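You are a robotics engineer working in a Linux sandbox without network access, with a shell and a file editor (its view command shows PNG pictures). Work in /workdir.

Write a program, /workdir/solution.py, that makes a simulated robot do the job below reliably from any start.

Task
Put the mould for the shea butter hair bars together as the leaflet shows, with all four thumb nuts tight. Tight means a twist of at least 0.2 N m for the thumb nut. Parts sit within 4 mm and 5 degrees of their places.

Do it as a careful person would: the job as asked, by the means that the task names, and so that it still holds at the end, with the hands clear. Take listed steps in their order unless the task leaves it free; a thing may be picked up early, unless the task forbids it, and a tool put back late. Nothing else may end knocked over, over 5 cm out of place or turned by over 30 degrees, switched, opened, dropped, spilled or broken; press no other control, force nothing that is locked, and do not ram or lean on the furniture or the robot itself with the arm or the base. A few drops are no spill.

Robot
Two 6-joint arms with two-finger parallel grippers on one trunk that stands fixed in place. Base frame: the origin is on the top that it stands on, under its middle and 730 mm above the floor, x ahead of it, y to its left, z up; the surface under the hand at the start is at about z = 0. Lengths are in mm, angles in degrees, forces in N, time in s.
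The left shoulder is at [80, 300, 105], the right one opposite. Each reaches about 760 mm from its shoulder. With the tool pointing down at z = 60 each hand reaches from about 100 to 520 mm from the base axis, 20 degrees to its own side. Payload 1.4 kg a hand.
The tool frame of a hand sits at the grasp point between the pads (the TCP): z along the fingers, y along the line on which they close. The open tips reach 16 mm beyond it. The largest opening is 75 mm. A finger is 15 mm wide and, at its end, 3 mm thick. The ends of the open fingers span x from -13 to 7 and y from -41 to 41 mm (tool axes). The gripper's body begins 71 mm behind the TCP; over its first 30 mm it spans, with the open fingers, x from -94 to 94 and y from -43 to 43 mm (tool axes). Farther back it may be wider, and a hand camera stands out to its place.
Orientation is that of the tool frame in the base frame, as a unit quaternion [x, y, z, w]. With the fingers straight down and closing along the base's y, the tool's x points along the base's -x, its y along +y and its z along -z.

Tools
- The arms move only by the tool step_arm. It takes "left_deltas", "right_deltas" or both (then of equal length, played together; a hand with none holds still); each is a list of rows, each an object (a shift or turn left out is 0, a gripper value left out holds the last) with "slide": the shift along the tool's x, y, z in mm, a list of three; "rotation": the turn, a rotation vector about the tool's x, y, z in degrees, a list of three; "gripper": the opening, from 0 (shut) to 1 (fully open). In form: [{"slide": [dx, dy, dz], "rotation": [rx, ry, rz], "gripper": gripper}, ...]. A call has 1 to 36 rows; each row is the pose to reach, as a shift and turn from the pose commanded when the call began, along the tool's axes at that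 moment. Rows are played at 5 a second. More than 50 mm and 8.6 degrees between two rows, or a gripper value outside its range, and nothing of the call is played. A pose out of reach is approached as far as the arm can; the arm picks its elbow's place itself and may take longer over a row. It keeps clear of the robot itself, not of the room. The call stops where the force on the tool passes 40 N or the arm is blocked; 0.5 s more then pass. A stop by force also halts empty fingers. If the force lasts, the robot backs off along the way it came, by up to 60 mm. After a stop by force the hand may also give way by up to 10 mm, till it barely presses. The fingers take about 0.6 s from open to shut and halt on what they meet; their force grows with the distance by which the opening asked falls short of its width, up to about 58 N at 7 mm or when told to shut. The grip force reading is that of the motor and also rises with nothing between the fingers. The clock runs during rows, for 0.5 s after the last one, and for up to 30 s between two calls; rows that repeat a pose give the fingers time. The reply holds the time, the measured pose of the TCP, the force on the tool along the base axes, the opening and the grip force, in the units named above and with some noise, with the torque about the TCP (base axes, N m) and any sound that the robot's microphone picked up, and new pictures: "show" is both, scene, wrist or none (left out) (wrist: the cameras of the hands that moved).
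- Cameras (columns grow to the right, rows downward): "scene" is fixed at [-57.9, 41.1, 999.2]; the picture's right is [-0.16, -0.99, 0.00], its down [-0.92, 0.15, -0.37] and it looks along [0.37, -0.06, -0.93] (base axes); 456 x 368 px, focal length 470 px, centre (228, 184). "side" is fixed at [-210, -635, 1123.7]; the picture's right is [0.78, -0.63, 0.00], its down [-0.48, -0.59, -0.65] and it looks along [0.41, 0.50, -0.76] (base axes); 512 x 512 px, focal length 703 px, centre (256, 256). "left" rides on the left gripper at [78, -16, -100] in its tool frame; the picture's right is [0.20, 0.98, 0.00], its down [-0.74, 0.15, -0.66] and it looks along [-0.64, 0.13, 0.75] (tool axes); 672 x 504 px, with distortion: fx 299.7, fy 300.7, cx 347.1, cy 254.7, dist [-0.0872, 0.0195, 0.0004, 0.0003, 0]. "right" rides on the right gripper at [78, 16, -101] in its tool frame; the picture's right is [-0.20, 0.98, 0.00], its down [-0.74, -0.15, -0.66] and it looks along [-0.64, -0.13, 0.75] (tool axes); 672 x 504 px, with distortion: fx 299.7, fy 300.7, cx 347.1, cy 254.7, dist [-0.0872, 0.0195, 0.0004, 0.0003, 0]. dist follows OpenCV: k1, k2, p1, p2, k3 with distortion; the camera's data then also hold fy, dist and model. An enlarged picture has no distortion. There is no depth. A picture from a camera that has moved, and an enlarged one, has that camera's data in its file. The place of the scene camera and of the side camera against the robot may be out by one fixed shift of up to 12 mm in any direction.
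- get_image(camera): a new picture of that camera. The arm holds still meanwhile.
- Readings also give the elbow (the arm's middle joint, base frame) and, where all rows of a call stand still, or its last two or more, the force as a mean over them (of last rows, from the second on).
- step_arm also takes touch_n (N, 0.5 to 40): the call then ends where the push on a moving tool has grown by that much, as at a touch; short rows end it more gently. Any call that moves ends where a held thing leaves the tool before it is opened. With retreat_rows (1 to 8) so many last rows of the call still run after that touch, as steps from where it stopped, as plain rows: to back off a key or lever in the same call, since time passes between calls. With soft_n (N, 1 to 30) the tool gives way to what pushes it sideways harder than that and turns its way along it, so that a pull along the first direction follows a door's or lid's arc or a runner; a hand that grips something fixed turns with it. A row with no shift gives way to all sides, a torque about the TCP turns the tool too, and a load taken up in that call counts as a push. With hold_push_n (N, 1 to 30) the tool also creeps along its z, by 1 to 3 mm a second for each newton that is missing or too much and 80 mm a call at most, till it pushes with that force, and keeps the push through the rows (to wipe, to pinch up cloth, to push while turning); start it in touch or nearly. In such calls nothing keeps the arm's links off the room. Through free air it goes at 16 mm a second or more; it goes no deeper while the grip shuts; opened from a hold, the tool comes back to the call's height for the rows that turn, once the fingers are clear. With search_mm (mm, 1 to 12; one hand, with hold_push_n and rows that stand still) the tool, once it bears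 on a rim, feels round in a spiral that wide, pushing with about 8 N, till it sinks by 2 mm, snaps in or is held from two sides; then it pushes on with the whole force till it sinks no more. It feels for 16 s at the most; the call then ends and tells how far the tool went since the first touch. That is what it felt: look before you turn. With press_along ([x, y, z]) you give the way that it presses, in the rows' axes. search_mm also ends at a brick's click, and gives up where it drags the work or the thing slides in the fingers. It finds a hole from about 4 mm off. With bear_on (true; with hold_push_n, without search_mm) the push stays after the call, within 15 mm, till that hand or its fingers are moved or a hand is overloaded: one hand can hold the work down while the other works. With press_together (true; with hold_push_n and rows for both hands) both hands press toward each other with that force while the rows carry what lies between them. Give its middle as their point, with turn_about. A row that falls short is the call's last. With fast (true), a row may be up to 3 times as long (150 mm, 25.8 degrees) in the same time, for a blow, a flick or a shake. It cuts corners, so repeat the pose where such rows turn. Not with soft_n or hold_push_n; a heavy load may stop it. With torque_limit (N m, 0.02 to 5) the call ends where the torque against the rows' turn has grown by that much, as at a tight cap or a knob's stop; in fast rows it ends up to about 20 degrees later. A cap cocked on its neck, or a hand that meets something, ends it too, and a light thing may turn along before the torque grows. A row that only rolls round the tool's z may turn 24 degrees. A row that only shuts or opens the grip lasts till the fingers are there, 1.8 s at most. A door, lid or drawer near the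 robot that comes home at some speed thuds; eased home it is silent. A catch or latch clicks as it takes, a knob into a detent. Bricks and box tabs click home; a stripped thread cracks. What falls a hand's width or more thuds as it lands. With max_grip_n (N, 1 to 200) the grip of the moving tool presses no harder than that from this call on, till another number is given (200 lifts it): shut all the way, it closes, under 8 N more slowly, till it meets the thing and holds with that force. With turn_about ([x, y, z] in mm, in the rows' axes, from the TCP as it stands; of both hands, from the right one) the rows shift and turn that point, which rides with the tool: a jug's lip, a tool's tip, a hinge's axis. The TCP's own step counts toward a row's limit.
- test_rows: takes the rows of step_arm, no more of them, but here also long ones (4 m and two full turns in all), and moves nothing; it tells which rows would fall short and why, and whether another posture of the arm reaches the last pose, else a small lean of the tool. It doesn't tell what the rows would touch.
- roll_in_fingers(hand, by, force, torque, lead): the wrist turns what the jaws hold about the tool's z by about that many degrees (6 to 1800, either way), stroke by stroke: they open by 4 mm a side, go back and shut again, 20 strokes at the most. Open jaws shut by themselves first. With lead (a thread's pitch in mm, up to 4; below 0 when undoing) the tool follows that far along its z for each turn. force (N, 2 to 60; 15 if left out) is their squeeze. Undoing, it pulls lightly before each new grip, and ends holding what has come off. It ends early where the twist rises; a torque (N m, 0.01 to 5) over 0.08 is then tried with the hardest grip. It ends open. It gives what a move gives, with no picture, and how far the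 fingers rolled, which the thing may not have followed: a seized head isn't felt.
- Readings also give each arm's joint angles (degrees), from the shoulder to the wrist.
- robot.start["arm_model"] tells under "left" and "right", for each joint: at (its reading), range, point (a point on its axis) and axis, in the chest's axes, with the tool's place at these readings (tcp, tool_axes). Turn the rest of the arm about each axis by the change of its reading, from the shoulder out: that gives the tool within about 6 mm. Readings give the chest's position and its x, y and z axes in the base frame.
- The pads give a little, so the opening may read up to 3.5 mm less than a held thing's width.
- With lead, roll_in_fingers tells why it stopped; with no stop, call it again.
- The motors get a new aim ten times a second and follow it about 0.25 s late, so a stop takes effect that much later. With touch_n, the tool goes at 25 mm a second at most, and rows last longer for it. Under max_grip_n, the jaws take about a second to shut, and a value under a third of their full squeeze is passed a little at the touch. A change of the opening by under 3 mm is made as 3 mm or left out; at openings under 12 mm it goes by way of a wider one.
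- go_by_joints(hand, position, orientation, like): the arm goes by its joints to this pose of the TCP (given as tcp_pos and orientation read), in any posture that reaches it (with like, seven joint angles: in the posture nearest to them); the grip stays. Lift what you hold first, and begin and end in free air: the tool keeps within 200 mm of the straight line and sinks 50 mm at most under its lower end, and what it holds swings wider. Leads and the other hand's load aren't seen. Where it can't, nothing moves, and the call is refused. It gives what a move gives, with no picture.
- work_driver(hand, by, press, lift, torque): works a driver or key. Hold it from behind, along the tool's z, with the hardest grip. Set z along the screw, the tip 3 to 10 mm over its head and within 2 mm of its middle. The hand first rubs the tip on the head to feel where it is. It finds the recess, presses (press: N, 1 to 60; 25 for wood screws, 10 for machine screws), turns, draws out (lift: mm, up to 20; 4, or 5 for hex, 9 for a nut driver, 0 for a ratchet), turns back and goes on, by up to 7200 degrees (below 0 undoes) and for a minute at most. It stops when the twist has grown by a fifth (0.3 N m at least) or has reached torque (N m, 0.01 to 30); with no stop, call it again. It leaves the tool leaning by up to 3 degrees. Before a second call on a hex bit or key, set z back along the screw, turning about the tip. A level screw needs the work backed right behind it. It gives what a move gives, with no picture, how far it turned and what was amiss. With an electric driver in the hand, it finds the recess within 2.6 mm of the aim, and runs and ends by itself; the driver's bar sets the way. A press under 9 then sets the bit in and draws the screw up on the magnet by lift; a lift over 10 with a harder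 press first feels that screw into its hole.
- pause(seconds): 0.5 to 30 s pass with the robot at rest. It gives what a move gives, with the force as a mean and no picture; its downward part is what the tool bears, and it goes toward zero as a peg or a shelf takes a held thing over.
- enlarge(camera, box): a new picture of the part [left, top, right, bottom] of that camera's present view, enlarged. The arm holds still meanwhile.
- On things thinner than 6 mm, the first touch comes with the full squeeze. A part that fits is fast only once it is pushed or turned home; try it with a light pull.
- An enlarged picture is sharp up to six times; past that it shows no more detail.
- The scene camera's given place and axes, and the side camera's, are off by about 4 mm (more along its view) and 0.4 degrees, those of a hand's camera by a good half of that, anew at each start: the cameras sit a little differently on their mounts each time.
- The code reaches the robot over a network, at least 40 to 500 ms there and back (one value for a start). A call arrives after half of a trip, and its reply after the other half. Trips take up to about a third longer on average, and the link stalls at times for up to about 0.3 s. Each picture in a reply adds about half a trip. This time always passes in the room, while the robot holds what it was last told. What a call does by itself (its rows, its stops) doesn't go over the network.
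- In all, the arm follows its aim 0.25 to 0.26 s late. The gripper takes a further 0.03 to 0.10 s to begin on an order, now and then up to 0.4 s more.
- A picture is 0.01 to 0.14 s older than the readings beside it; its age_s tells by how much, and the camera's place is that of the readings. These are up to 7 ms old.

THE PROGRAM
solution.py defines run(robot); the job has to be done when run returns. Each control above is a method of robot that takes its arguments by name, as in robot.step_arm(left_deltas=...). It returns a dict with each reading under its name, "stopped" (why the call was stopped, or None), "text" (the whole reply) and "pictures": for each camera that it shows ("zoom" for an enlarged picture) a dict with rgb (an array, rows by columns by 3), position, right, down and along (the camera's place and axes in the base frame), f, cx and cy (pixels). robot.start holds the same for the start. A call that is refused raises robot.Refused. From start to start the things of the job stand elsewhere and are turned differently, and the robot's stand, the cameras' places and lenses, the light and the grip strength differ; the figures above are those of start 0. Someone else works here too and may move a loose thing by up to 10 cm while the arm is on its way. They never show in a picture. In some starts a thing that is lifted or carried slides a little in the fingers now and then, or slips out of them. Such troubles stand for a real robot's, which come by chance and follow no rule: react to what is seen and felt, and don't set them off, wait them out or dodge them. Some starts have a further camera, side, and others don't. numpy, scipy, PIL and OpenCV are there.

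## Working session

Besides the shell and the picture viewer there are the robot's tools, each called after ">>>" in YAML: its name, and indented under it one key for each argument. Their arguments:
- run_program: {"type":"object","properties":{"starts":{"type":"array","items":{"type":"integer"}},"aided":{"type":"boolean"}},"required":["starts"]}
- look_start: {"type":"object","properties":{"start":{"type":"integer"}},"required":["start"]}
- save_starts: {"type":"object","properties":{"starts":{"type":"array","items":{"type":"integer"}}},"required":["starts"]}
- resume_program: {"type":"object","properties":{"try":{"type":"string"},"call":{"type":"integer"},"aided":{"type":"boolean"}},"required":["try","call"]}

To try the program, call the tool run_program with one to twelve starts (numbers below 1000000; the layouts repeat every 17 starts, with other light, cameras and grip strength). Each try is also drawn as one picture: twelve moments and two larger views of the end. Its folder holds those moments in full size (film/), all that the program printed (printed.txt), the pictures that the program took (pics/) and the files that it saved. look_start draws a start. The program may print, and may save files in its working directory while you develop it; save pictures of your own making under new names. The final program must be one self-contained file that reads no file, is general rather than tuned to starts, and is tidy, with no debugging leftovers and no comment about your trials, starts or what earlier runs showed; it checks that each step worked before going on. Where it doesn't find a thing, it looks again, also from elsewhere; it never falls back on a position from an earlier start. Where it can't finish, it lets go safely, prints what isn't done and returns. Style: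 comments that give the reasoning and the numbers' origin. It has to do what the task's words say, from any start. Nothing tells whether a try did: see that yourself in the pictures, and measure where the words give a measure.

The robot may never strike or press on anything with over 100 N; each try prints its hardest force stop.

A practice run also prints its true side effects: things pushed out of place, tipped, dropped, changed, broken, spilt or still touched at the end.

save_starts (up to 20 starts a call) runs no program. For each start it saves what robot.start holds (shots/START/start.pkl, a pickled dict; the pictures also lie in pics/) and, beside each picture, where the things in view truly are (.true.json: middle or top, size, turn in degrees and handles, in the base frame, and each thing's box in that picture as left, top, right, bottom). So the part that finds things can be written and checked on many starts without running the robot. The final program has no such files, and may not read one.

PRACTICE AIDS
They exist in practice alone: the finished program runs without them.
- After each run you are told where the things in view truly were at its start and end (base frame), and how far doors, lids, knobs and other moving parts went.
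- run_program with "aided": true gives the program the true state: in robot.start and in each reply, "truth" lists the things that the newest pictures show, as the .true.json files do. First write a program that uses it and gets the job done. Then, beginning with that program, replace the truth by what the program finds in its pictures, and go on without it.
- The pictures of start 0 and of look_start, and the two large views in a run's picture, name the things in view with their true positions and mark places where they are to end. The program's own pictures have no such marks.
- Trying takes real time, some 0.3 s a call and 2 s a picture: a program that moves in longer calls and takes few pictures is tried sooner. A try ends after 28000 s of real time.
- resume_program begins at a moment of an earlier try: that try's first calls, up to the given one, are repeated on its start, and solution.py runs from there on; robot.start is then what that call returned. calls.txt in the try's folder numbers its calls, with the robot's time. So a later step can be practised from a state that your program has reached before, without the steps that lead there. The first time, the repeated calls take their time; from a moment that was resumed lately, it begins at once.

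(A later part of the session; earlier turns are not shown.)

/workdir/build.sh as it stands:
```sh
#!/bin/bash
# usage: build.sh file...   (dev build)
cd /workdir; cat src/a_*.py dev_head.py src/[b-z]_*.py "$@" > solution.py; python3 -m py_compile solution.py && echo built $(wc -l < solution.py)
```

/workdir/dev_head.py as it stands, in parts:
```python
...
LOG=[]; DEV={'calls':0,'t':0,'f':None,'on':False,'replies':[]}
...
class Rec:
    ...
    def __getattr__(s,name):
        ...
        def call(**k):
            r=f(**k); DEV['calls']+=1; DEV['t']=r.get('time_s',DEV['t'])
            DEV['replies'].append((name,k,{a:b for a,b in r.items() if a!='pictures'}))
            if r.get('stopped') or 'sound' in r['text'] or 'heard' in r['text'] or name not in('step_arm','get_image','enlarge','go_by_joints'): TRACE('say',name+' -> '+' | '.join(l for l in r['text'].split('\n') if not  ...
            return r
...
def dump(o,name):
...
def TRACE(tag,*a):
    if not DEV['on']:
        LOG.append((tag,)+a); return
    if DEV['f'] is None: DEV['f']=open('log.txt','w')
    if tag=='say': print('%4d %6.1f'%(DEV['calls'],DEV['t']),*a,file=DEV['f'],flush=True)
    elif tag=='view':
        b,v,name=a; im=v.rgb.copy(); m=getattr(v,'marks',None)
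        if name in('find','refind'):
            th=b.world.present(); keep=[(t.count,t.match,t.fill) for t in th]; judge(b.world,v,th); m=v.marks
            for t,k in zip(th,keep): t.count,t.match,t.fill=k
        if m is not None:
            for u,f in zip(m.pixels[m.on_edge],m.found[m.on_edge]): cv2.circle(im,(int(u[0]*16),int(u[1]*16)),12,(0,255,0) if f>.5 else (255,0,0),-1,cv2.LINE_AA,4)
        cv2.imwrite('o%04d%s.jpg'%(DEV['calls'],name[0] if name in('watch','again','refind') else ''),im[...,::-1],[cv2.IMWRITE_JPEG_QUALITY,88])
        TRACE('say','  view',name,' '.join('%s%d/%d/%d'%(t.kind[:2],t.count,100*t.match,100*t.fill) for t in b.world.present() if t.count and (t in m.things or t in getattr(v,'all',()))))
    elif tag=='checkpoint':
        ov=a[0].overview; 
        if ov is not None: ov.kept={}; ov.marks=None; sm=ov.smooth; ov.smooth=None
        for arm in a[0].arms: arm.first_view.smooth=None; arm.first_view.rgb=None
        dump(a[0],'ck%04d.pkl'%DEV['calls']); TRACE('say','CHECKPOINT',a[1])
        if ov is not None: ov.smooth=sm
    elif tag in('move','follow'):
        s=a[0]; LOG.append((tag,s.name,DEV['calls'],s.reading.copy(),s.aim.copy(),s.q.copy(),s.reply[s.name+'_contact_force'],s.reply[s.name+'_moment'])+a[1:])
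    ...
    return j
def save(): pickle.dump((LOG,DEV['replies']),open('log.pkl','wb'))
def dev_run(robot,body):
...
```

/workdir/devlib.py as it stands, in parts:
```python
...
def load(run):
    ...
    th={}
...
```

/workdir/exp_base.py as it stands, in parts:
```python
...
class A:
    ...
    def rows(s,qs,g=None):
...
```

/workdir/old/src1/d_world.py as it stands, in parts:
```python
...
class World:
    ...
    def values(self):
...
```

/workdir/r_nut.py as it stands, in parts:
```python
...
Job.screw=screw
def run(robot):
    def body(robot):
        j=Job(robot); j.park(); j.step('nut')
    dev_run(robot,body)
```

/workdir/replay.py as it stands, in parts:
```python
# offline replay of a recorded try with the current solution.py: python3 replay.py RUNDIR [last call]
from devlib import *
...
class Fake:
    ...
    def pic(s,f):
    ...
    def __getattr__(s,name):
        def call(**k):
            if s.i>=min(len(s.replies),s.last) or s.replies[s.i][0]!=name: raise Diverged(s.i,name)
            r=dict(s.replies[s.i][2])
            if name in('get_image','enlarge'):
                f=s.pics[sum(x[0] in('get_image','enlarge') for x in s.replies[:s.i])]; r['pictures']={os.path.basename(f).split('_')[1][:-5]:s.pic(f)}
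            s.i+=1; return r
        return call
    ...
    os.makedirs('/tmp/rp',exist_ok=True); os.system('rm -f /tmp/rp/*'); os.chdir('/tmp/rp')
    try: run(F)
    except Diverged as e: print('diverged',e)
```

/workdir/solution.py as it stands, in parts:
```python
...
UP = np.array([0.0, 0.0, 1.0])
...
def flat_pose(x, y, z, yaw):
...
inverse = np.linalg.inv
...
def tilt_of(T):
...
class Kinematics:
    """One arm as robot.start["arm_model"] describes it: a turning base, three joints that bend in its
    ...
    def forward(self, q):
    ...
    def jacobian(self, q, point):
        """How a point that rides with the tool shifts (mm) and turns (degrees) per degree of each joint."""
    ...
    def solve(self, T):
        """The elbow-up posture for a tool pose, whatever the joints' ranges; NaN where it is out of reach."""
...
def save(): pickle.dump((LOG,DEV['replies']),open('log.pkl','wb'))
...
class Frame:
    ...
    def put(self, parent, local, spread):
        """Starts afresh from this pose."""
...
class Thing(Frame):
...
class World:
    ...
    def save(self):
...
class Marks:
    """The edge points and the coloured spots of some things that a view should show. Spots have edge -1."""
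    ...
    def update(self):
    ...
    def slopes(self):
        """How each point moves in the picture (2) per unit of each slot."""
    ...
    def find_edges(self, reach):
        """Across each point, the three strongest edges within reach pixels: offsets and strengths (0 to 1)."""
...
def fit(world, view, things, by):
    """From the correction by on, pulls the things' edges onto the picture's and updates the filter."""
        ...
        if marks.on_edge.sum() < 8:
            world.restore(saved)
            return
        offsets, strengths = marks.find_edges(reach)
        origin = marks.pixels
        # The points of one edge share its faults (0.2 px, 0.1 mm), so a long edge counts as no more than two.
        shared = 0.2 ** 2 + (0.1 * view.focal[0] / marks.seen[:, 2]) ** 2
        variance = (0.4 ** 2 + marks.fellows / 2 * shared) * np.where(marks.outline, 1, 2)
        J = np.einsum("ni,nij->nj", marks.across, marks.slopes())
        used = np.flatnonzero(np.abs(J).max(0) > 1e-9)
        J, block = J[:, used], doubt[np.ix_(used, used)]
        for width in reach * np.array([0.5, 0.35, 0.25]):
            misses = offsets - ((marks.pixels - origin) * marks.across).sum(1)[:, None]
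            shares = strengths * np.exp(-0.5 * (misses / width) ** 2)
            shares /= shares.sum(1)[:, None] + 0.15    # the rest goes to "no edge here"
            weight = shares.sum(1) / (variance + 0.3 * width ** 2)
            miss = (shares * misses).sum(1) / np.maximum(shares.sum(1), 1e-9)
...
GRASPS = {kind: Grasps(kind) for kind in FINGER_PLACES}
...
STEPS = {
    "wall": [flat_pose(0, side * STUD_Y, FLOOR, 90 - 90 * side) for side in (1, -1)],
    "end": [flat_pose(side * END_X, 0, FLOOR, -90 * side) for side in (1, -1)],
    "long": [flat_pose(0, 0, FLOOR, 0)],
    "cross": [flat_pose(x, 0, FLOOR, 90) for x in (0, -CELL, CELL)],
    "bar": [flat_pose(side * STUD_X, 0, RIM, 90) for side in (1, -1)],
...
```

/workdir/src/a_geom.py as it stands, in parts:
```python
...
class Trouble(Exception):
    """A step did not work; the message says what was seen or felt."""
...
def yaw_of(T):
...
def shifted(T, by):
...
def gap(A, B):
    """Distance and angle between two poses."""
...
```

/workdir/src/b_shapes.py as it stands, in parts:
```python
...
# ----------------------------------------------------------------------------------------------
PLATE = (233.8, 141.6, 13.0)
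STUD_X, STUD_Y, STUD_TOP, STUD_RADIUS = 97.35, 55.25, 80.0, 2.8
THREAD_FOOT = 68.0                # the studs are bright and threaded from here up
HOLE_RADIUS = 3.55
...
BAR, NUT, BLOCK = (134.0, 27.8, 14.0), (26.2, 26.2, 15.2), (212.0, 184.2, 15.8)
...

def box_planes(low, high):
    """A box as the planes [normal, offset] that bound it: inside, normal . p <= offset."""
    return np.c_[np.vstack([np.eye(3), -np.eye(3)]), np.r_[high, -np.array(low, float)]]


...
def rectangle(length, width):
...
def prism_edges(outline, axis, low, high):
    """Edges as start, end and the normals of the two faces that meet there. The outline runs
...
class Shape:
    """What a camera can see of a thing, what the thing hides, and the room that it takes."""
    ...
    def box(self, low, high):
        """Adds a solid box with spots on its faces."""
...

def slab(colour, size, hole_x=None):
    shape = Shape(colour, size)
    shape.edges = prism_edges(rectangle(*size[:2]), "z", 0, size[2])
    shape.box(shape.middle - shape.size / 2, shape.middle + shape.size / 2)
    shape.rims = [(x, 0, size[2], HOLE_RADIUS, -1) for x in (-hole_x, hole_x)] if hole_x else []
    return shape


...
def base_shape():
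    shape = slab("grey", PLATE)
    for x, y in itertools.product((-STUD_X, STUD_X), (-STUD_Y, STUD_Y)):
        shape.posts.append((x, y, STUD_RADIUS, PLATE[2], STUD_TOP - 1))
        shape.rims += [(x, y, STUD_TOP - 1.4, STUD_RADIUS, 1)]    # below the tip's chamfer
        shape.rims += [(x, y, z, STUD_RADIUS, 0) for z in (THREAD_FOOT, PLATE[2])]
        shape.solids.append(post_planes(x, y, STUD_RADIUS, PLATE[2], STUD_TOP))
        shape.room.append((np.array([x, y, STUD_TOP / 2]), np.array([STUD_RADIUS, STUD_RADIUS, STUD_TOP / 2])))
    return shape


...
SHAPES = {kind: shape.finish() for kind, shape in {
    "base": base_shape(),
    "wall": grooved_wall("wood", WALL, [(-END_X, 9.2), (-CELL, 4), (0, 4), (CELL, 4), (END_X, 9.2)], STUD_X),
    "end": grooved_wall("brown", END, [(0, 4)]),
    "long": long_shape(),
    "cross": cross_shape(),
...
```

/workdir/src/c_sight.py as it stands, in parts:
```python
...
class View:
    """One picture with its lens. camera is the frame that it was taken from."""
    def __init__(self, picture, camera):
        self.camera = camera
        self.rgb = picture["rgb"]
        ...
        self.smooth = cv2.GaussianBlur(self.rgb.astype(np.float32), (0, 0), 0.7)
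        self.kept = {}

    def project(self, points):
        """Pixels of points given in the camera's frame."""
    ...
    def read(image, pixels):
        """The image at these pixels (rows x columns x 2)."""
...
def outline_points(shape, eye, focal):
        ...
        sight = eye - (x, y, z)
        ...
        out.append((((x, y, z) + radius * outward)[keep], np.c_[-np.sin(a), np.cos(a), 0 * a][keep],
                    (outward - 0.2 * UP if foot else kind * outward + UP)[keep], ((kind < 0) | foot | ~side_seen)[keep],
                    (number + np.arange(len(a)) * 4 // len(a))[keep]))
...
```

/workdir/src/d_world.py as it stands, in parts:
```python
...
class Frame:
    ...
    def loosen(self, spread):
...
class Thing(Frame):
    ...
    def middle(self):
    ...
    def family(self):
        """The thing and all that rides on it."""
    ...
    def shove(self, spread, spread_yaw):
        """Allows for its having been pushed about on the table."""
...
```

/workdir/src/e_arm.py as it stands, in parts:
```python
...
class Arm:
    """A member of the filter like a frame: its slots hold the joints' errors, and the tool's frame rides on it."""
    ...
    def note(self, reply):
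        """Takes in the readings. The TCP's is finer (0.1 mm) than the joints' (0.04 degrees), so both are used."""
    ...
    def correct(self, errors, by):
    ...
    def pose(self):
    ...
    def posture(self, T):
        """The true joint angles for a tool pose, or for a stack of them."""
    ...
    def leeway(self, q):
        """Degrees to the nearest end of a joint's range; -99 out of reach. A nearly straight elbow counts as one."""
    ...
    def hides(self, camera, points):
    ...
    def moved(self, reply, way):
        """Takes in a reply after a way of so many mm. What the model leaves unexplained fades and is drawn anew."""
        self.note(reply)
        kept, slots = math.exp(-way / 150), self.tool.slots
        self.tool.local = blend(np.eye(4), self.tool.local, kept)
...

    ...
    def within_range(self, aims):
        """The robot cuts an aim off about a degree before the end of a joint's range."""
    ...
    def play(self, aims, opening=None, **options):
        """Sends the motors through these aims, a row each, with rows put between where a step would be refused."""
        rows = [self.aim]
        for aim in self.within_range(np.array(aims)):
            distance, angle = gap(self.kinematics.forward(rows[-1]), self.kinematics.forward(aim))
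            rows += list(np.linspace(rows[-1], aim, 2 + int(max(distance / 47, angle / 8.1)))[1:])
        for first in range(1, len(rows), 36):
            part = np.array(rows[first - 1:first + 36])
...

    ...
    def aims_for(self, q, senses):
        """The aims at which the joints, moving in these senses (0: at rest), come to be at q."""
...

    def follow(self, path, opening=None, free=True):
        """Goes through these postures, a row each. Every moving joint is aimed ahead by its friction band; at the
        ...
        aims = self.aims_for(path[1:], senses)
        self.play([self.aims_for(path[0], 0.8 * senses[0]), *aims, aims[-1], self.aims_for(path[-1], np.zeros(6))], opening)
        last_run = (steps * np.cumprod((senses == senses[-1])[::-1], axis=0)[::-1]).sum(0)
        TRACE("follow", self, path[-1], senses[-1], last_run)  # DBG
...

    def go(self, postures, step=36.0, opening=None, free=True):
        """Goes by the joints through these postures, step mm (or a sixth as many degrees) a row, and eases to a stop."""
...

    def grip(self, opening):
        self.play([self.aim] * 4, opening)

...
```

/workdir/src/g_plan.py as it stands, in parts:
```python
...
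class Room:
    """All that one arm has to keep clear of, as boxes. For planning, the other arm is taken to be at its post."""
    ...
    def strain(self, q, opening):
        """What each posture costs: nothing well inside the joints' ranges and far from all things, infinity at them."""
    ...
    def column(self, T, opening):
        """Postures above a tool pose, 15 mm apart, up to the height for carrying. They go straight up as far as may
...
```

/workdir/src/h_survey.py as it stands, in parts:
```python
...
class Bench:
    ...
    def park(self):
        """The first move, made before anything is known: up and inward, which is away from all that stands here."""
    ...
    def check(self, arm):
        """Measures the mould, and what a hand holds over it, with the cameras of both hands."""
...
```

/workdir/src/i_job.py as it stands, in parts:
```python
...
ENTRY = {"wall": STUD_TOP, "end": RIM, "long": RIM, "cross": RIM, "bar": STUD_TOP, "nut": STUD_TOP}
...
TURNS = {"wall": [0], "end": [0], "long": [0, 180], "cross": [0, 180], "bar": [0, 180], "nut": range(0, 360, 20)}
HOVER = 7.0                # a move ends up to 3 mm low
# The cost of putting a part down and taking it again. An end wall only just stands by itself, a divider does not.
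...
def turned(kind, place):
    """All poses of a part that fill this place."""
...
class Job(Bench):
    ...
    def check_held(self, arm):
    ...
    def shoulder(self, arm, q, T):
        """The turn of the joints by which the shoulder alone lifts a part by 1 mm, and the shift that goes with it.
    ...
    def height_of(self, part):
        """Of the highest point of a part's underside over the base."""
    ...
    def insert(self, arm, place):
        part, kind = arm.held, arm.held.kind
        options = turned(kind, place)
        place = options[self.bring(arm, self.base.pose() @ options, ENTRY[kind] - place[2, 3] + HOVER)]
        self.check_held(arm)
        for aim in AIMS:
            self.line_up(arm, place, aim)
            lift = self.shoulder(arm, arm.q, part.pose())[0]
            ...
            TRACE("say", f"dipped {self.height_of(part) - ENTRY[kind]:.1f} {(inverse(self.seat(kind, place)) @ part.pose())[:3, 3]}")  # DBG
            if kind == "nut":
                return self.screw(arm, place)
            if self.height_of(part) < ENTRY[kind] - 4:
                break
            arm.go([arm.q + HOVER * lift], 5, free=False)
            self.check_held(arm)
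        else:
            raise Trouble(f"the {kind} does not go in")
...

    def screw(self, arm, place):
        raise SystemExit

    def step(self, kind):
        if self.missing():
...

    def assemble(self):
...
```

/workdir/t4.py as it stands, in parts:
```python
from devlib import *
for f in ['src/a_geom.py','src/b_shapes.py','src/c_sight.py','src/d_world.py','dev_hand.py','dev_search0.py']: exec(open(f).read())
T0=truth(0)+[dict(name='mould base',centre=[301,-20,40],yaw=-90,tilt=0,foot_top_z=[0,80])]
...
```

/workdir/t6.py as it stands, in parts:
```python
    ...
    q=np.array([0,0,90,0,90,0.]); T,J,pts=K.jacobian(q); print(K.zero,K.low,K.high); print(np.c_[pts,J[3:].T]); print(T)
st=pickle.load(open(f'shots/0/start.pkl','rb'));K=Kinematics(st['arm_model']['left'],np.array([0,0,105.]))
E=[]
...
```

View /workdir/v/a.png

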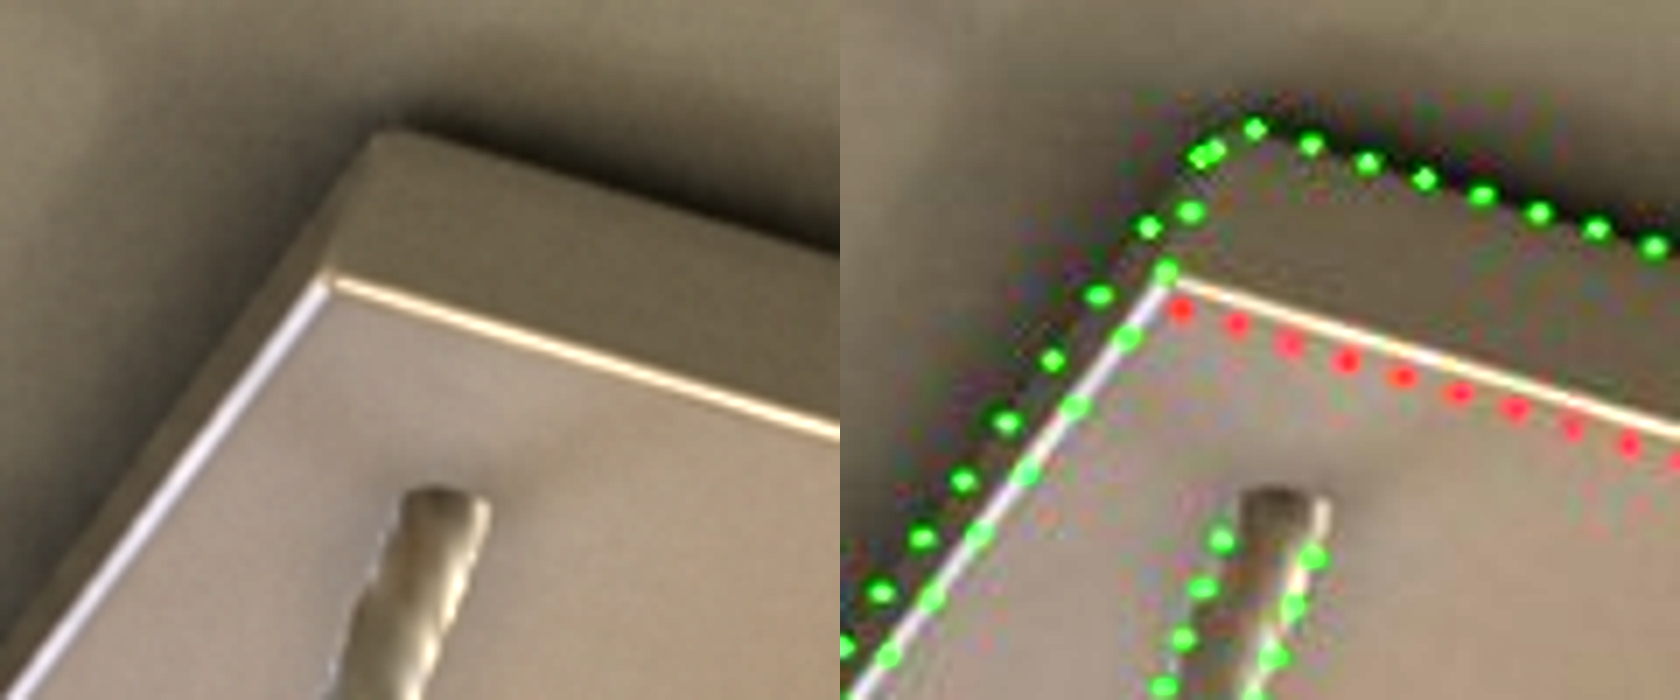

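```bash
cd /workdir && python3 - <<'E'
def sub(f,a,b,n=1):
    s=open(f).read(); assert s.count(a)>=1,(f,a); open(f,'w').write(s.replace(a,b) if n==0 else s.replace(a,b,n))
sub('src/b_shapes.py',"PLATE = (233.8, 141.6, 13.0)\n","PLATE, FEET = (233.8, 141.6, 14.2), 2.0    # the plate's height includes its feet\n")
sub('src/b_shapes.py',"97.35, 55.25, 80.0, 2.8","97.35, 55.25, 80.5, 2.8")
sub('src/b_shapes.py',"THREAD_FOOT = 68.0","THREAD_FOOT = 69.2")
sub('src/b_shapes.py','''def slab(colour, size, hole_x=None):
    shape = Shape(colour, size)
    shape.edges = prism_edges(rectangle(*size[:2]), "z", 0, size[2])
    shape.box(shape.middle - shape.size / 2, shape.middle + shape.size / 2)''','''def slab(colour, size, hole_x=None, feet=0.0):
    shape = Shape(colour, size)
    shape.edges = prism_edges(rectangle(*size[:2]), "z", feet, size[2])
    shape.box(shape.middle - shape.size / 2 + feet * UP, shape.middle + shape.size / 2)''')
sub('src/b_shapes.py','shape = slab("grey", PLATE)','shape = slab("grey", PLATE, feet=FEET)')
sub('src/c_sight.py',"(outward - 0.2 * UP if foot else kind * outward + UP)","(outward if foot else kind * outward + UP)")
sub('src/b_shapes.py',"for z in (THREAD_FOOT, PLATE[2])]","for z in (THREAD_FOOT, PLATE[2] + 0.05)]")
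sub('src/e_arm.py','''        self.note(reply)
        kept, slots''','''        for arm in self.world.arms:    # an arm at rest creeps by millimetres
            arm.note(reply)
        kept, slots''')
sub('dev_head.py',"""        if m is not None:
            for u,f""","""        if DEV.get('keep') is not None and name in('watch','own'): DEV['keep'].append((DEV['calls'],name,v.rgb,v.focal,v.centre,v.dist,v.camera.pose(),[(t.kind,t.pose(),t.match) for t in v.all],[(a.name,a.q.copy(),a.tool.local.copy(),a.opening) for a in b.arms],~b.world.arms[0].hides(v.camera,m.where) if 0 else None))
        if m is not None:
            for u,f""")
s=open('replay.py').read()
s=s.replace("    try: run(F)","    DEV['keep']=[]\n    try: run(F)").replace("print('diverged',e)","print('diverged',e)\n    pickle.dump(DEV['keep'],open('/tmp/keep_%s.pkl'%os.path.basename(F.d),'wb'))")
open('replay.py','w').write(s)
E
./build.sh r_nut.py; python3 replay.py runs/013_start1 & sleep 45; wait; python3 replay.py runs/013_start5; ls /tmp/keep*
cat > bundle2.py <<'E'
# fits dimensions on kept views: python3 bundle2.py "NAME,NAME[2],..." every keepfiles...
from devlib import *
src=open('solution.py').read().split('def run(robot)')[0]
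exec(src)
shp=open('src/b_shapes.py').read(); head,tail=shp[:shp.index('def box_planes')],shp[shp.index('def box_planes'):]
names=sys.argv[1].split(','); delta={n:0.0 for n in names}
def shapes(delta):
    g=dict(globals()); exec(head,g)
    for n,d in delta.items():
        if '[' in n: a,i=n[:-1].split('['); v=list(g[a]); v[int(i)]+=d; g[a]=tuple(v)
        else: g[n]+=d
    exec(tail,g); return g['SHAPES']
K=[k for f in sys.argv[3:] for k in pickle.load(open(f,'rb'))]; every=int(sys.argv[2])
K=[k for k in K if k[1]=='watch'][::every]+[k for k in K if k[1]=='own'][::every]
st=pickle.load(open('shots/0/start.pkl','rb'))
class R: start=st
for it in range(2):
    S=shapes(delta); PS=[shapes({**delta,n:delta[n]+1e-4}) for n in names]; H=np.zeros((len(names),)*2); g=np.zeros(len(names)); SHAPES.update(S)
    for call,name,rgb,f,c,dist,C,things,arms,_ in K:
        W=World(); A=[Arm(R,W,n) for n,*_ in arms]
        for a,(n,q,loc,op) in zip(A,arms): a.reading=q; a.errors=0*a.errors; a.correct(a.errors,np.zeros(24)); a.tool.local=loc; a.opening=op
        W.doubt[:]=0
        own=min(A,key=lambda a:np.linalg.norm(a.camera.pose()[:3,3]-C[:3,3])); own.camera.put(own.tool,inverse(own.tool.pose())@C,[1,1,1,.2,.2,.2])
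        v=View(dict(rgb=rgb,f=f[0],fy=f[1],cx=c[0]+.5,cy=c[1]+.5,dist=dist),own.camera); T=[]
        for kind,P,mt in things:
            t=Thing(W,kind); t.known=True
            if kind=='base': t.put(None,P,np.zeros(6)); base=t
            else:
                L=inverse(base.pose())@P; seated=kind in STEPS and abs(L[2,3]-STEPS[kind][0][2,3])<1.5 and tilt_of(L)<0.7
                if seated and 'FLOORFIT' in names: pass
                t.put(base,L,[.7,.7,.7,.5,.5,.5])
            if mt>0.7: T.append(t)
        if not T: continue
        prior=W.doubt.copy(); fit(W,v,T,np.zeros(len(prior))); m=Marks(W,v,T)
        if m.on_edge.sum()<40: continue
        off,strg=m.find_edges(2.5); sh=strg*np.exp(-0.5*(off/1.3)**2); sh/=sh.sum(1)[:,None]+0.15; miss=(sh*off).sum(1)/np.maximum(sh.sum(1),1e-9)
        w=sh.sum(1)/(0.4**2+m.fellows/2*(0.04+(0.1*f[0]/m.seen[:,2])**2))
        J=np.einsum('ni,nij->nj',m.across,m.slopes()); Kd=np.zeros((len(J),len(names)))
        for j,Sj in enumerate(PS):
            for t in W.things: t.shape=Sj[t.kind]
            m2=Marks(W,v,T)
            if len(m2.owner)==len(m.owner): Kd[:,j]=np.clip(((m2.pixels-m.pixels)*m.across).sum(1)/1e-4,-10,10)
        w=w[:,None]; Ai=np.linalg.solve(np.eye(len(prior))+prior@(J.T@(w*J)),prior); B=Kd.T@(w*J)@Ai
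        H+=Kd.T@(w*Kd)-B@J.T@(w*Kd); g+=Kd.T@(w[:,0]*miss)-B@J.T@(w[:,0]*miss)
    Cv=np.linalg.inv(H+np.eye(len(names))); d=Cv@g
    for n,x in zip(names,d): delta[n]+=x
    print(len(K),', '.join('%s %.2f(%.2f)'%(n,eval(n)+delta[n],s) for n,s in zip(names,np.sqrt(np.diag(Cv)))))
E
python3 bundle2.py "PLATE[1],FEET,STUD_X,STUD_Y,STUD_TOP,STUD_RADIUS,THREAD_FOOT,NUT[0],NUT[2],HUB" 2 /tmp/keep_013*
```

```text
built 1935
calls 11 time 45.2 cpu 14
diverged (11, 'get_image')
calls 27 time 80.6 cpu 17
diverged (27, 'step_arm')
/tmp/keep_013_start1.pkl
/tmp/keep_013_start5.pkl
2 PLATE[1] 141.47(0.22), FEET 2.57(0.18), STUD_X 97.46(0.13), STUD_Y 55.26(0.08), STUD_TOP 80.72(0.14), STUD_RADIUS 2.66(0.03), THREAD_FOOT 69.53(0.13), NUT[0] 26.35(0.23), NUT[2] 15.56(0.46), HUB 5.68(0.47)
2 PLATE[1] 141.39(0.22), FEET 2.68(0.18), STUD_X 97.54(0.13), STUD_Y 55.25(0.08), STUD_TOP 80.94(0.14), STUD_RADIUS 2.61(0.03), THREAD_FOOT 69.69(0.13), NUT[0] 26.49(0.24), NUT[2] 15.76(0.46), HUB 5.83(0.47)
```

```bash
cd /workdir && for d in runs/008_* runs/013_*; do echo $d $(stat -c %y $d/pics/000_scene.png | cut -c12-19) $(stat -c %y $d/log.pkl | cut -c12-19) $(tail -1 $d/printed.txt) $(ls $d/pics/*.png | wc -l); done
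python3 - <<'E'
from devlib import *
exec(open('solution.py').read())
st=pickle.load(open('shots/0/start.pkl','rb')); K={n:Kinematics(st['arm_model'][n],np.array(st['chest position'])) for n in('left','right')}
X=[];Y=[]
for r in('012_start0','012_start1','012_start6','013_start1','013_start5'):
    for x in pickle.load(open(f'runs/{r}/log.pkl','rb'))[0]:
        if x[0]=='move':
            _,n,c,rd,aim,q,F,M=x[:8]; T=K[n].forward(rd); J=K[n].jacobian(rd,T[:3,3]); 
            tau=J[:3].T@np.array(F)/1000/math.radians(1)+J[3:].T@np.array(M); X.append(aim-rd); Y.append(tau)
X=np.array(X);Y=np.array(Y)
for j in range(6):
    m=abs(X[:,j])<5; p=np.polyfit(X[m,j],Y[m,j],1); print(j,p,np.std(Y[m,j]-np.polyval(p,X[m,j])),X[m,j].std(),abs(X[m,j]).max())
E
```

```text
runs/008_start0 00:00:00 09:48:03 calls 10 time 24.8 cpu 9 8
runs/008_start1 00:00:00 09:48:02 calls 10 time 23.9 cpu 10 8
runs/008_start2 00:00:00 09:48:06 calls 10 time 24.3 cpu 11 8
runs/008_start3 00:00:00 09:48:23 calls 10 time 23.3 cpu 9 8
runs/008_start4 00:00:00 09:48:45 calls 14 time 25.0 cpu 12 12
runs/008_start5 00:00:00 09:48:02 calls 10 time 24.0 cpu 8 8
runs/008_start6 00:00:00 09:48:26 calls 10 time 24.5 cpu 11 8
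runs/008_start7 00:00:00 09:48:31 calls 10 time 25.5 cpu 10 8
runs/008_start8 00:00:00 09:48:40 calls 10 time 22.1 cpu 9 8
runs/013_start1 00:00:00 10:40:44 calls 66 time 139.4 cpu 22 43
runs/013_start5 00:00:00 10:43:33 calls 64 time 265.7 cpu 20 41
0 [-0.4  0. ] 0.20290771133481128 0.1119446234962999 0.5477432299087184
1 [-0.2  0.2] 0.4658102923554343 0.43600882064163876 1.905864651811398
2 [-1.1 -0. ] 0.7279142957009047 0.3176655238787858 1.3421819785641844
3 [0. 0.] 0.6101637018553658 0.32122765750488946 1.2969902748988318
4 [-0.1 -0. ] 0.09810004688751367 0.24846418758328193 1.2390155134411174
5 [-0.  0.] 0.08213108765533383 0.23486948392181609 1.326848922460897
```

```bash
cd /workdir && sed -i 's/^PLATE, FEET = .*/PLATE, FEET = (233.8, 141.5, 14.1), 2.5    # the plate'"'"'s height includes its feet/; s/97.35, 55.25, 80.5, 2.8/97.45, 55.25, 80.9, 2.7/; s/THREAD_FOOT = 69.2/THREAD_FOOT = 69.5/' src/b_shapes.py && ./build.sh r_nut.py && python3 - <<'E'
from devlib import *
exec(open('solution.py').read())
st=pickle.load(open('shots/0/start.pkl','rb')); K=Kinematics(st['arm_model']['left'],np.array(st['chest position']))
G=GRASPS['nut'].poses[GRASPS['nut'].final][0]; print(G,K.low,K.high,K.signs)
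for r in (180,200,250,300,350,380,400,420,440):
    for z in (73,):
        ys=np.arange(0,360,30); q=K.solve(np.array([flat_pose(60+r,300,z,y)@G for y in ys]))
        print(r,'J4',q[:,3].round(),'J3',q[:,2].min().round(),q[:,2].max().round())
print(q.round())
E
python3 -c "
from PIL import Image
a=Image.open('runs/013_start1/z0050.png'); print(a.size); a=a.crop((460,0,560,100)).resize((900,900),Image.BICUBIC); a.save('v/a.png')"
```

```text
built 1935
[[-1.   0.   0.  -0.5]
 [ 0.   1.   0.   0. ]
 [-0.   0.  -1.  19. ]
 [ 0.   0.   0.   1. ]] [-148.  -88.    2.  -88.    2. -118.] [173. 118. 175.  88. 178. 118.] [-1.  1.  1.  1.  1. -1.]
180 J4 [69. 69. 70. 71. 73. 75. 76. 75. 73. 71. 70. 69.] J3 121.0 135.0
200 J4 [68. 68. 69. 70. 71. 73. 74. 73. 71. 70. 69. 68.] J3 118.0 132.0
250 J4 [68. 68. 68. 68. 69. 69. 70. 69. 69. 68. 68. 68.] J3 107.0 124.0
300 J4 [70. 70. 69. 68. 68. 68. 68. 68. 68. 68. 69. 70.] J3 94.0 115.0
350 J4 [75. 74. 73. 71. 69. 69. 68. 69. 69. 71. 73. 74.] J3 78.0 104.0
380 J4 [79. 78. 76. 73. 71. 70. 70. 70. 71. 73. 76. 78.] J3 66.0 96.0
400 J4 [83. 81. 79. 76. 73. 72. 71. 72. 73. 76. 79. 81.] J3 57.0 90.0
420 J4 [88. 86. 82. 79. 75. 73. 73. 73. 75. 79. 82. 86.] J3 44.0 84.0
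440 J4 [101.  95.  88.  82.  78.  76.  75.  76.  78.  82.  88.  95.] J3 16.0 77.0
[[  -0.   63.   16.  101.   90.   -0.]
 [  -3.   56.   30.   95.   90.   27.]
 [  -5.   48.   44.   88.   90.   55.]
 [  -6.   40.   57.   82.   90.   84.]
 [  -5.   34.   68.   78.   90.  115.]
 [  -3.   30.   75.   76.   90.  147.]
 [   0.   28.   77.   75.   90. -180.]
 [   3.   30.   75.   76.   90. -147.]
 [   5.   34.   68.   78.   90. -115.]
 [   6.   40.   57.   82.   90.  -84.]
 [   5.   48.   44.   88.   90.  -55.]
 [   3.   56.   30.   95.   90.  -27.]]
(672, 506)
```

View /workdir/v/a.png

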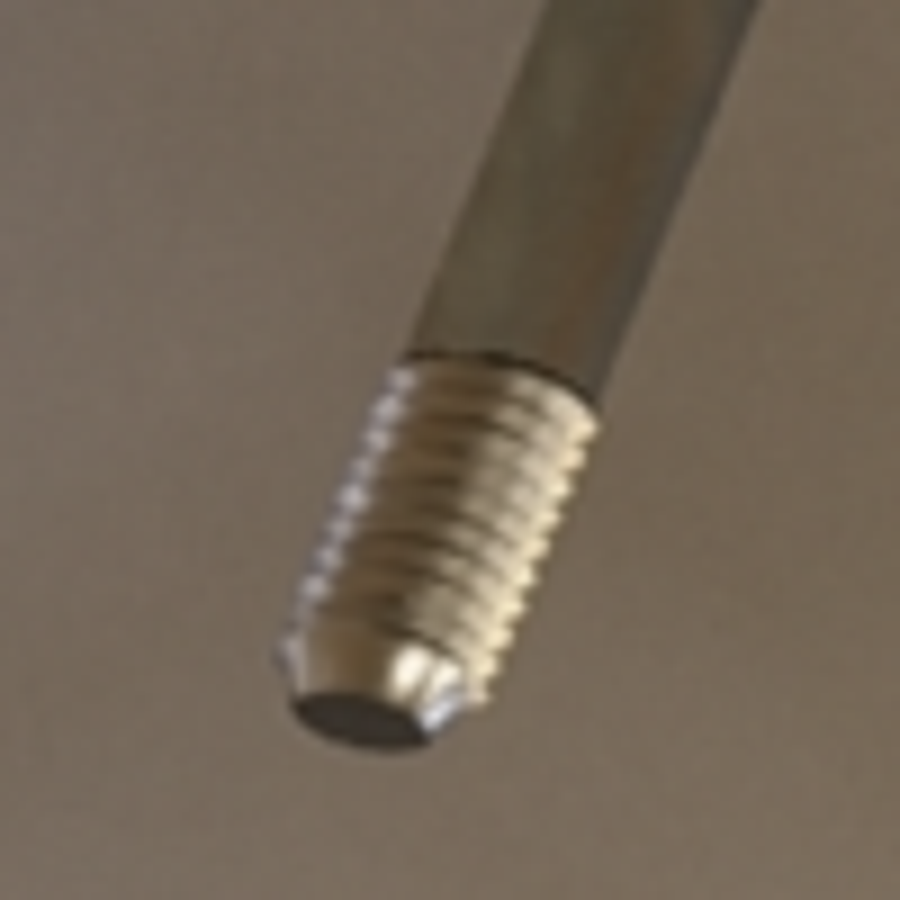

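```bash
cd /workdir && python3 - <<'E'
def sub(f,a,b,n=1):
    s=open(f).read(); assert s.count(a)>=1,(f,a); open(f,'w').write(s.replace(a,b) if n==0 else s.replace(a,b,n))
sub('src/e_arm.py',"""        rows = [self.aim]
        for aim in self.within_range(np.array(aims)):
            distance, angle = gap(self.kinematics.forward(rows[-1]), self.kinematics.forward(aim))
            rows += list(np.linspace(rows[-1], aim, 2 + int(max(distance / 47, angle / 8.1)))[1:])
""","""        rows, stride = [self.aim], 3 if options.get("fast") else 1
        for aim in self.within_range(np.array(aims)):
            distance, angle = gap(self.kinematics.forward(rows[-1]), self.kinematics.forward(aim))
            rows += list(np.linspace(rows[-1], aim, 2 + int(max(distance / 47, angle / 8.1) / stride))[1:])
""")
sub('src/e_arm.py',"def follow(self, path, opening=None, free=True):","def follow(self, path, opening=None, free=True, **options):")
sub('src/e_arm.py',"""        self.play([self.aims_for(path[0], 0.8 * senses[0]), *aims, aims[-1], self.aims_for(path[-1], np.zeros(6))], opening)""",
"""        self.play([self.aims_for(path[0], 0.8 * senses[0]), *aims, aims[-1], self.aims_for(path[-1], np.zeros(6))],
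                  opening, **options)""")
sub('src/e_arm.py',"""    def grip(self, opening):
        self.play([self.aim] * 4, opening)""","""    def grip(self, opening, force=200):
        self.play([self.aim] * (4 if force == 200 else 6), opening, max_grip_n=force)""")
sub('src/c_sight.py',"""        self.kept = {}
""","""        self.kept = {}
        self.ordinal = picture.get("ordinal")  # DBG
""")
sub('dev_head.py',"""            DEV['replies'].append(""","""            if name in('get_image','enlarge'):
                for p in r['pictures'].values(): p['ordinal']=sum(x[0] in('get_image','enlarge') for x in DEV['replies'])
            DEV['replies'].append(""")
sub('dev_head.py',"if DEV.get('keep') is not None and name in('watch','own'): DEV['keep'].append((DEV['calls'],name,v.rgb,","if name in('watch','own'): DEV.setdefault('keep',[]).append((DEV['calls'],name,v.ordinal,")
sub('dev_head.py',"pickle.dump((LOG,DEV['replies']),open('log.pkl','wb'))","pickle.dump((LOG,DEV['replies'],DEV.get('keep')),open('log.pkl','wb'))")
sub('bundle2.py',"K=[k for f in sys.argv[3:] for k in pickle.load(open(f,'rb'))]","from replay import Fake\nK=[(*k[:2],(F,k[2]),*k[3:]) for F in map(Fake,sys.argv[3:]) for k in pickle.load(open(F.d+'/log.pkl','rb'))[2]]")
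sub('bundle2.py',"        W=World(); A=","        rgb=rgb[0].pic(rgb[0].pics[rgb[1]])['rgb']; W=World(); A=")
s=open('replay.py').read().replace("\n    pickle.dump(DEV['keep'],open('/tmp/keep_%s.pkl'%os.path.basename(F.d),'wb'))",""); open('replay.py','w').write(s)
f='src/i_job.py'
sub(f,"""        options = turned(kind, place)
""","""        options = turned(kind, place)
        if kind == "nut":
            options = self.arc(arm, part, shifted(place, (STUD_TOP - place[2, 3]) * UP), inverse(part.local))[0][:1]
            options[:, 2, 3] = place[2, 3]
""")
sub(f,"""            if kind == "nut":
                return self.screw(arm, place)
            if self.height_of(part) < ENTRY[kind] - 4:
                break
""","""            if kind == "nut":
                if self.catch_thread(arm, place):
                    return self.screw(arm, place)
                continue
            if self.height_of(part) < ENTRY[kind] - 4:
                break
""")
s=open(f).read(); a=s.index("    def screw(self"); b=s.index("    def step(self")
s=s[:a]+'''    def arc(self, arm, nut, at, grasp):
        """The longest clockwise turn that a hand with this grasp can give a nut at this pose on the base:
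        the nut's poses, 2 degrees apart, and the arm's postures."""
        poses = np.array([at @ flat_pose(0, 0, 0, -yaw) for yaw in range(0, 720, 2)])
        q = arm.posture(self.base.pose() @ poses @ grasp)
        fit = arm.leeway(q) > 4
        fit[fit] = Room(arm, [nut, *self.base.family()]).strain(q[fit], NUT_OPENING) < 12
        runs = np.split(np.arange(len(fit)), np.flatnonzero(~fit))
        run = max(runs, key=len)[1:]
        if len(run) < 15:
            raise Trouble(f"the {arm.name} hand has no room to turn the nut")
        return poses[run], q[run]

    def catch_thread(self, arm, place):
        """Turns the held nut while pressing it on the stud, then pulls at it lightly. Returns whether it stays."""
        nut = arm.held
        q = self.arc(arm, nut, shifted(place, (STUD_TOP - 7 - place[2, 3]) * UP), inverse(nut.local))[1]
        q = q[q[:, 5] < arm.q[5] - 2]
        arm.follow([*q[::3], q[-1]], free=False)
        self.base.shove(1, 0.5)
        self.check_held(arm)
        TRACE("say", f"turned {(inverse(self.base.pose() @ place) @ nut.pose())[:3, 3]} lag {q[-1] - arm.q}")  # DBG
        arm.go([arm.q + HOVER * self.shoulder(arm, arm.q, nut.pose())[0]], 5, free=False)
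        self.check_held(arm)
        TRACE("say", f"pulled {(inverse(self.base.pose() @ place) @ nut.pose())[:3, 3]}")  # DBG
        if self.height_of(nut) < STUD_TOP + 0.5:
            return True
        raise SystemExit

    def screw(self, arm, place):
        nut, arm.held = arm.held, None
        nut.put(self.base, shifted(place, (self.height_of(nut) - place[2, 3]) * UP), [0.2, 0.2, 1, 0.3, 0.3, 0])
        grasp = shifted(GRASPS["nut"].poses[GRASPS["nut"].final][0], 1.5 * UP)
        for stroke in range(16):
            arm.grip(NUT_OPENING)
            q = self.arc(arm, nut, nut.local, grasp)[1]
            back = q[q[:, 5] > arm.q[5] + 2][::-1]
            arm.follow([*back[:3:2], *back[6:-6:6], *back[-5::2], q[0]], fast=True)
            self.base.shove(1, 0.5)
            nut.loosen([0, 0, 0.5, 0, 0, 0])
            self.check(arm)
            TRACE("say", f"stroke {stroke} arc {2 * len(q)} nut {nut.local[:3, 3] - place[:3, 3]} hand {(inverse(nut.pose()) @ arm.tool.pose())[:3, 3]} base {self.base.middle()} {yaw_of(self.base.pose()):.1f}")  # DBG
            arm.grip(0, 10)
            TRACE("say", f"width {arm.opening} force {arm.reply[arm.name + '_finger_force']}")  # DBG
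            q = self.arc(arm, nut, shifted(nut.local, -0.5 * UP), grasp)[1]
            q = q[q[:, 5] < arm.q[5] - 1]
            arm.follow([*q[:3:2], *q[6:-10:6], *q[-9:-4:2]], free=False, fast=True)
            TRACE("say", f"lag {q[-5] - arm.q} F {arm.reply[arm.name + '_contact_force']} M {arm.reply[arm.name + '_moment']} width {arm.opening}")  # DBG
            if nut.local[2, 3] > place[2, 3] + 2:
                continue
            arm.grip(0)
            for _ in range(12):
                before, senses = arm.q, np.sign(q[-1] - q[-3])
                goal = arm.q + 1.5 * (q[-1] - q[-2])
                arm.play([arm.aims_for(goal, senses)] * 4)
                TRACE("say", f"twist {arm.q - before} F {arm.reply[arm.name + '_contact_force']} M {arm.reply[arm.name + '_moment']} width {arm.opening}")  # DBG
                if abs(arm.q - before)[5] < 0.5 or arm.leeway(arm.q) < 5:
                    break
            if abs(arm.q - before)[5] < 0.5:
                break
        arm.play([arm.aims_for(arm.q, np.zeros(6))] * 2)
        arm.grip(NUT_OPENING)
        arm.go(Room(arm).column(arm.tool.pose(), arm.opening)[:2], 10, free=False)
        self.check(arm)
        TRACE("say", f"nut done {nut.local[:3, 3] - place[:3, 3]}")  # DBG

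'''+s[b:]
s=s.replace("HOVER = 7.0 ","NUT_OPENING = NUT[0] + 18\nHOVER = 7.0 ")
open(f,'w').write(s)
E
cat > r_mix.py <<'E'
def run(robot):
    def body(robot):
        j=Job(robot); j.park()
        if os.getcwd().split('start')[-1] in('5','1'): j.step('nut')
        else: j.assemble()
    dev_run(robot,body)
E
./build.sh r_mix.py
```

```text
built 1993
```

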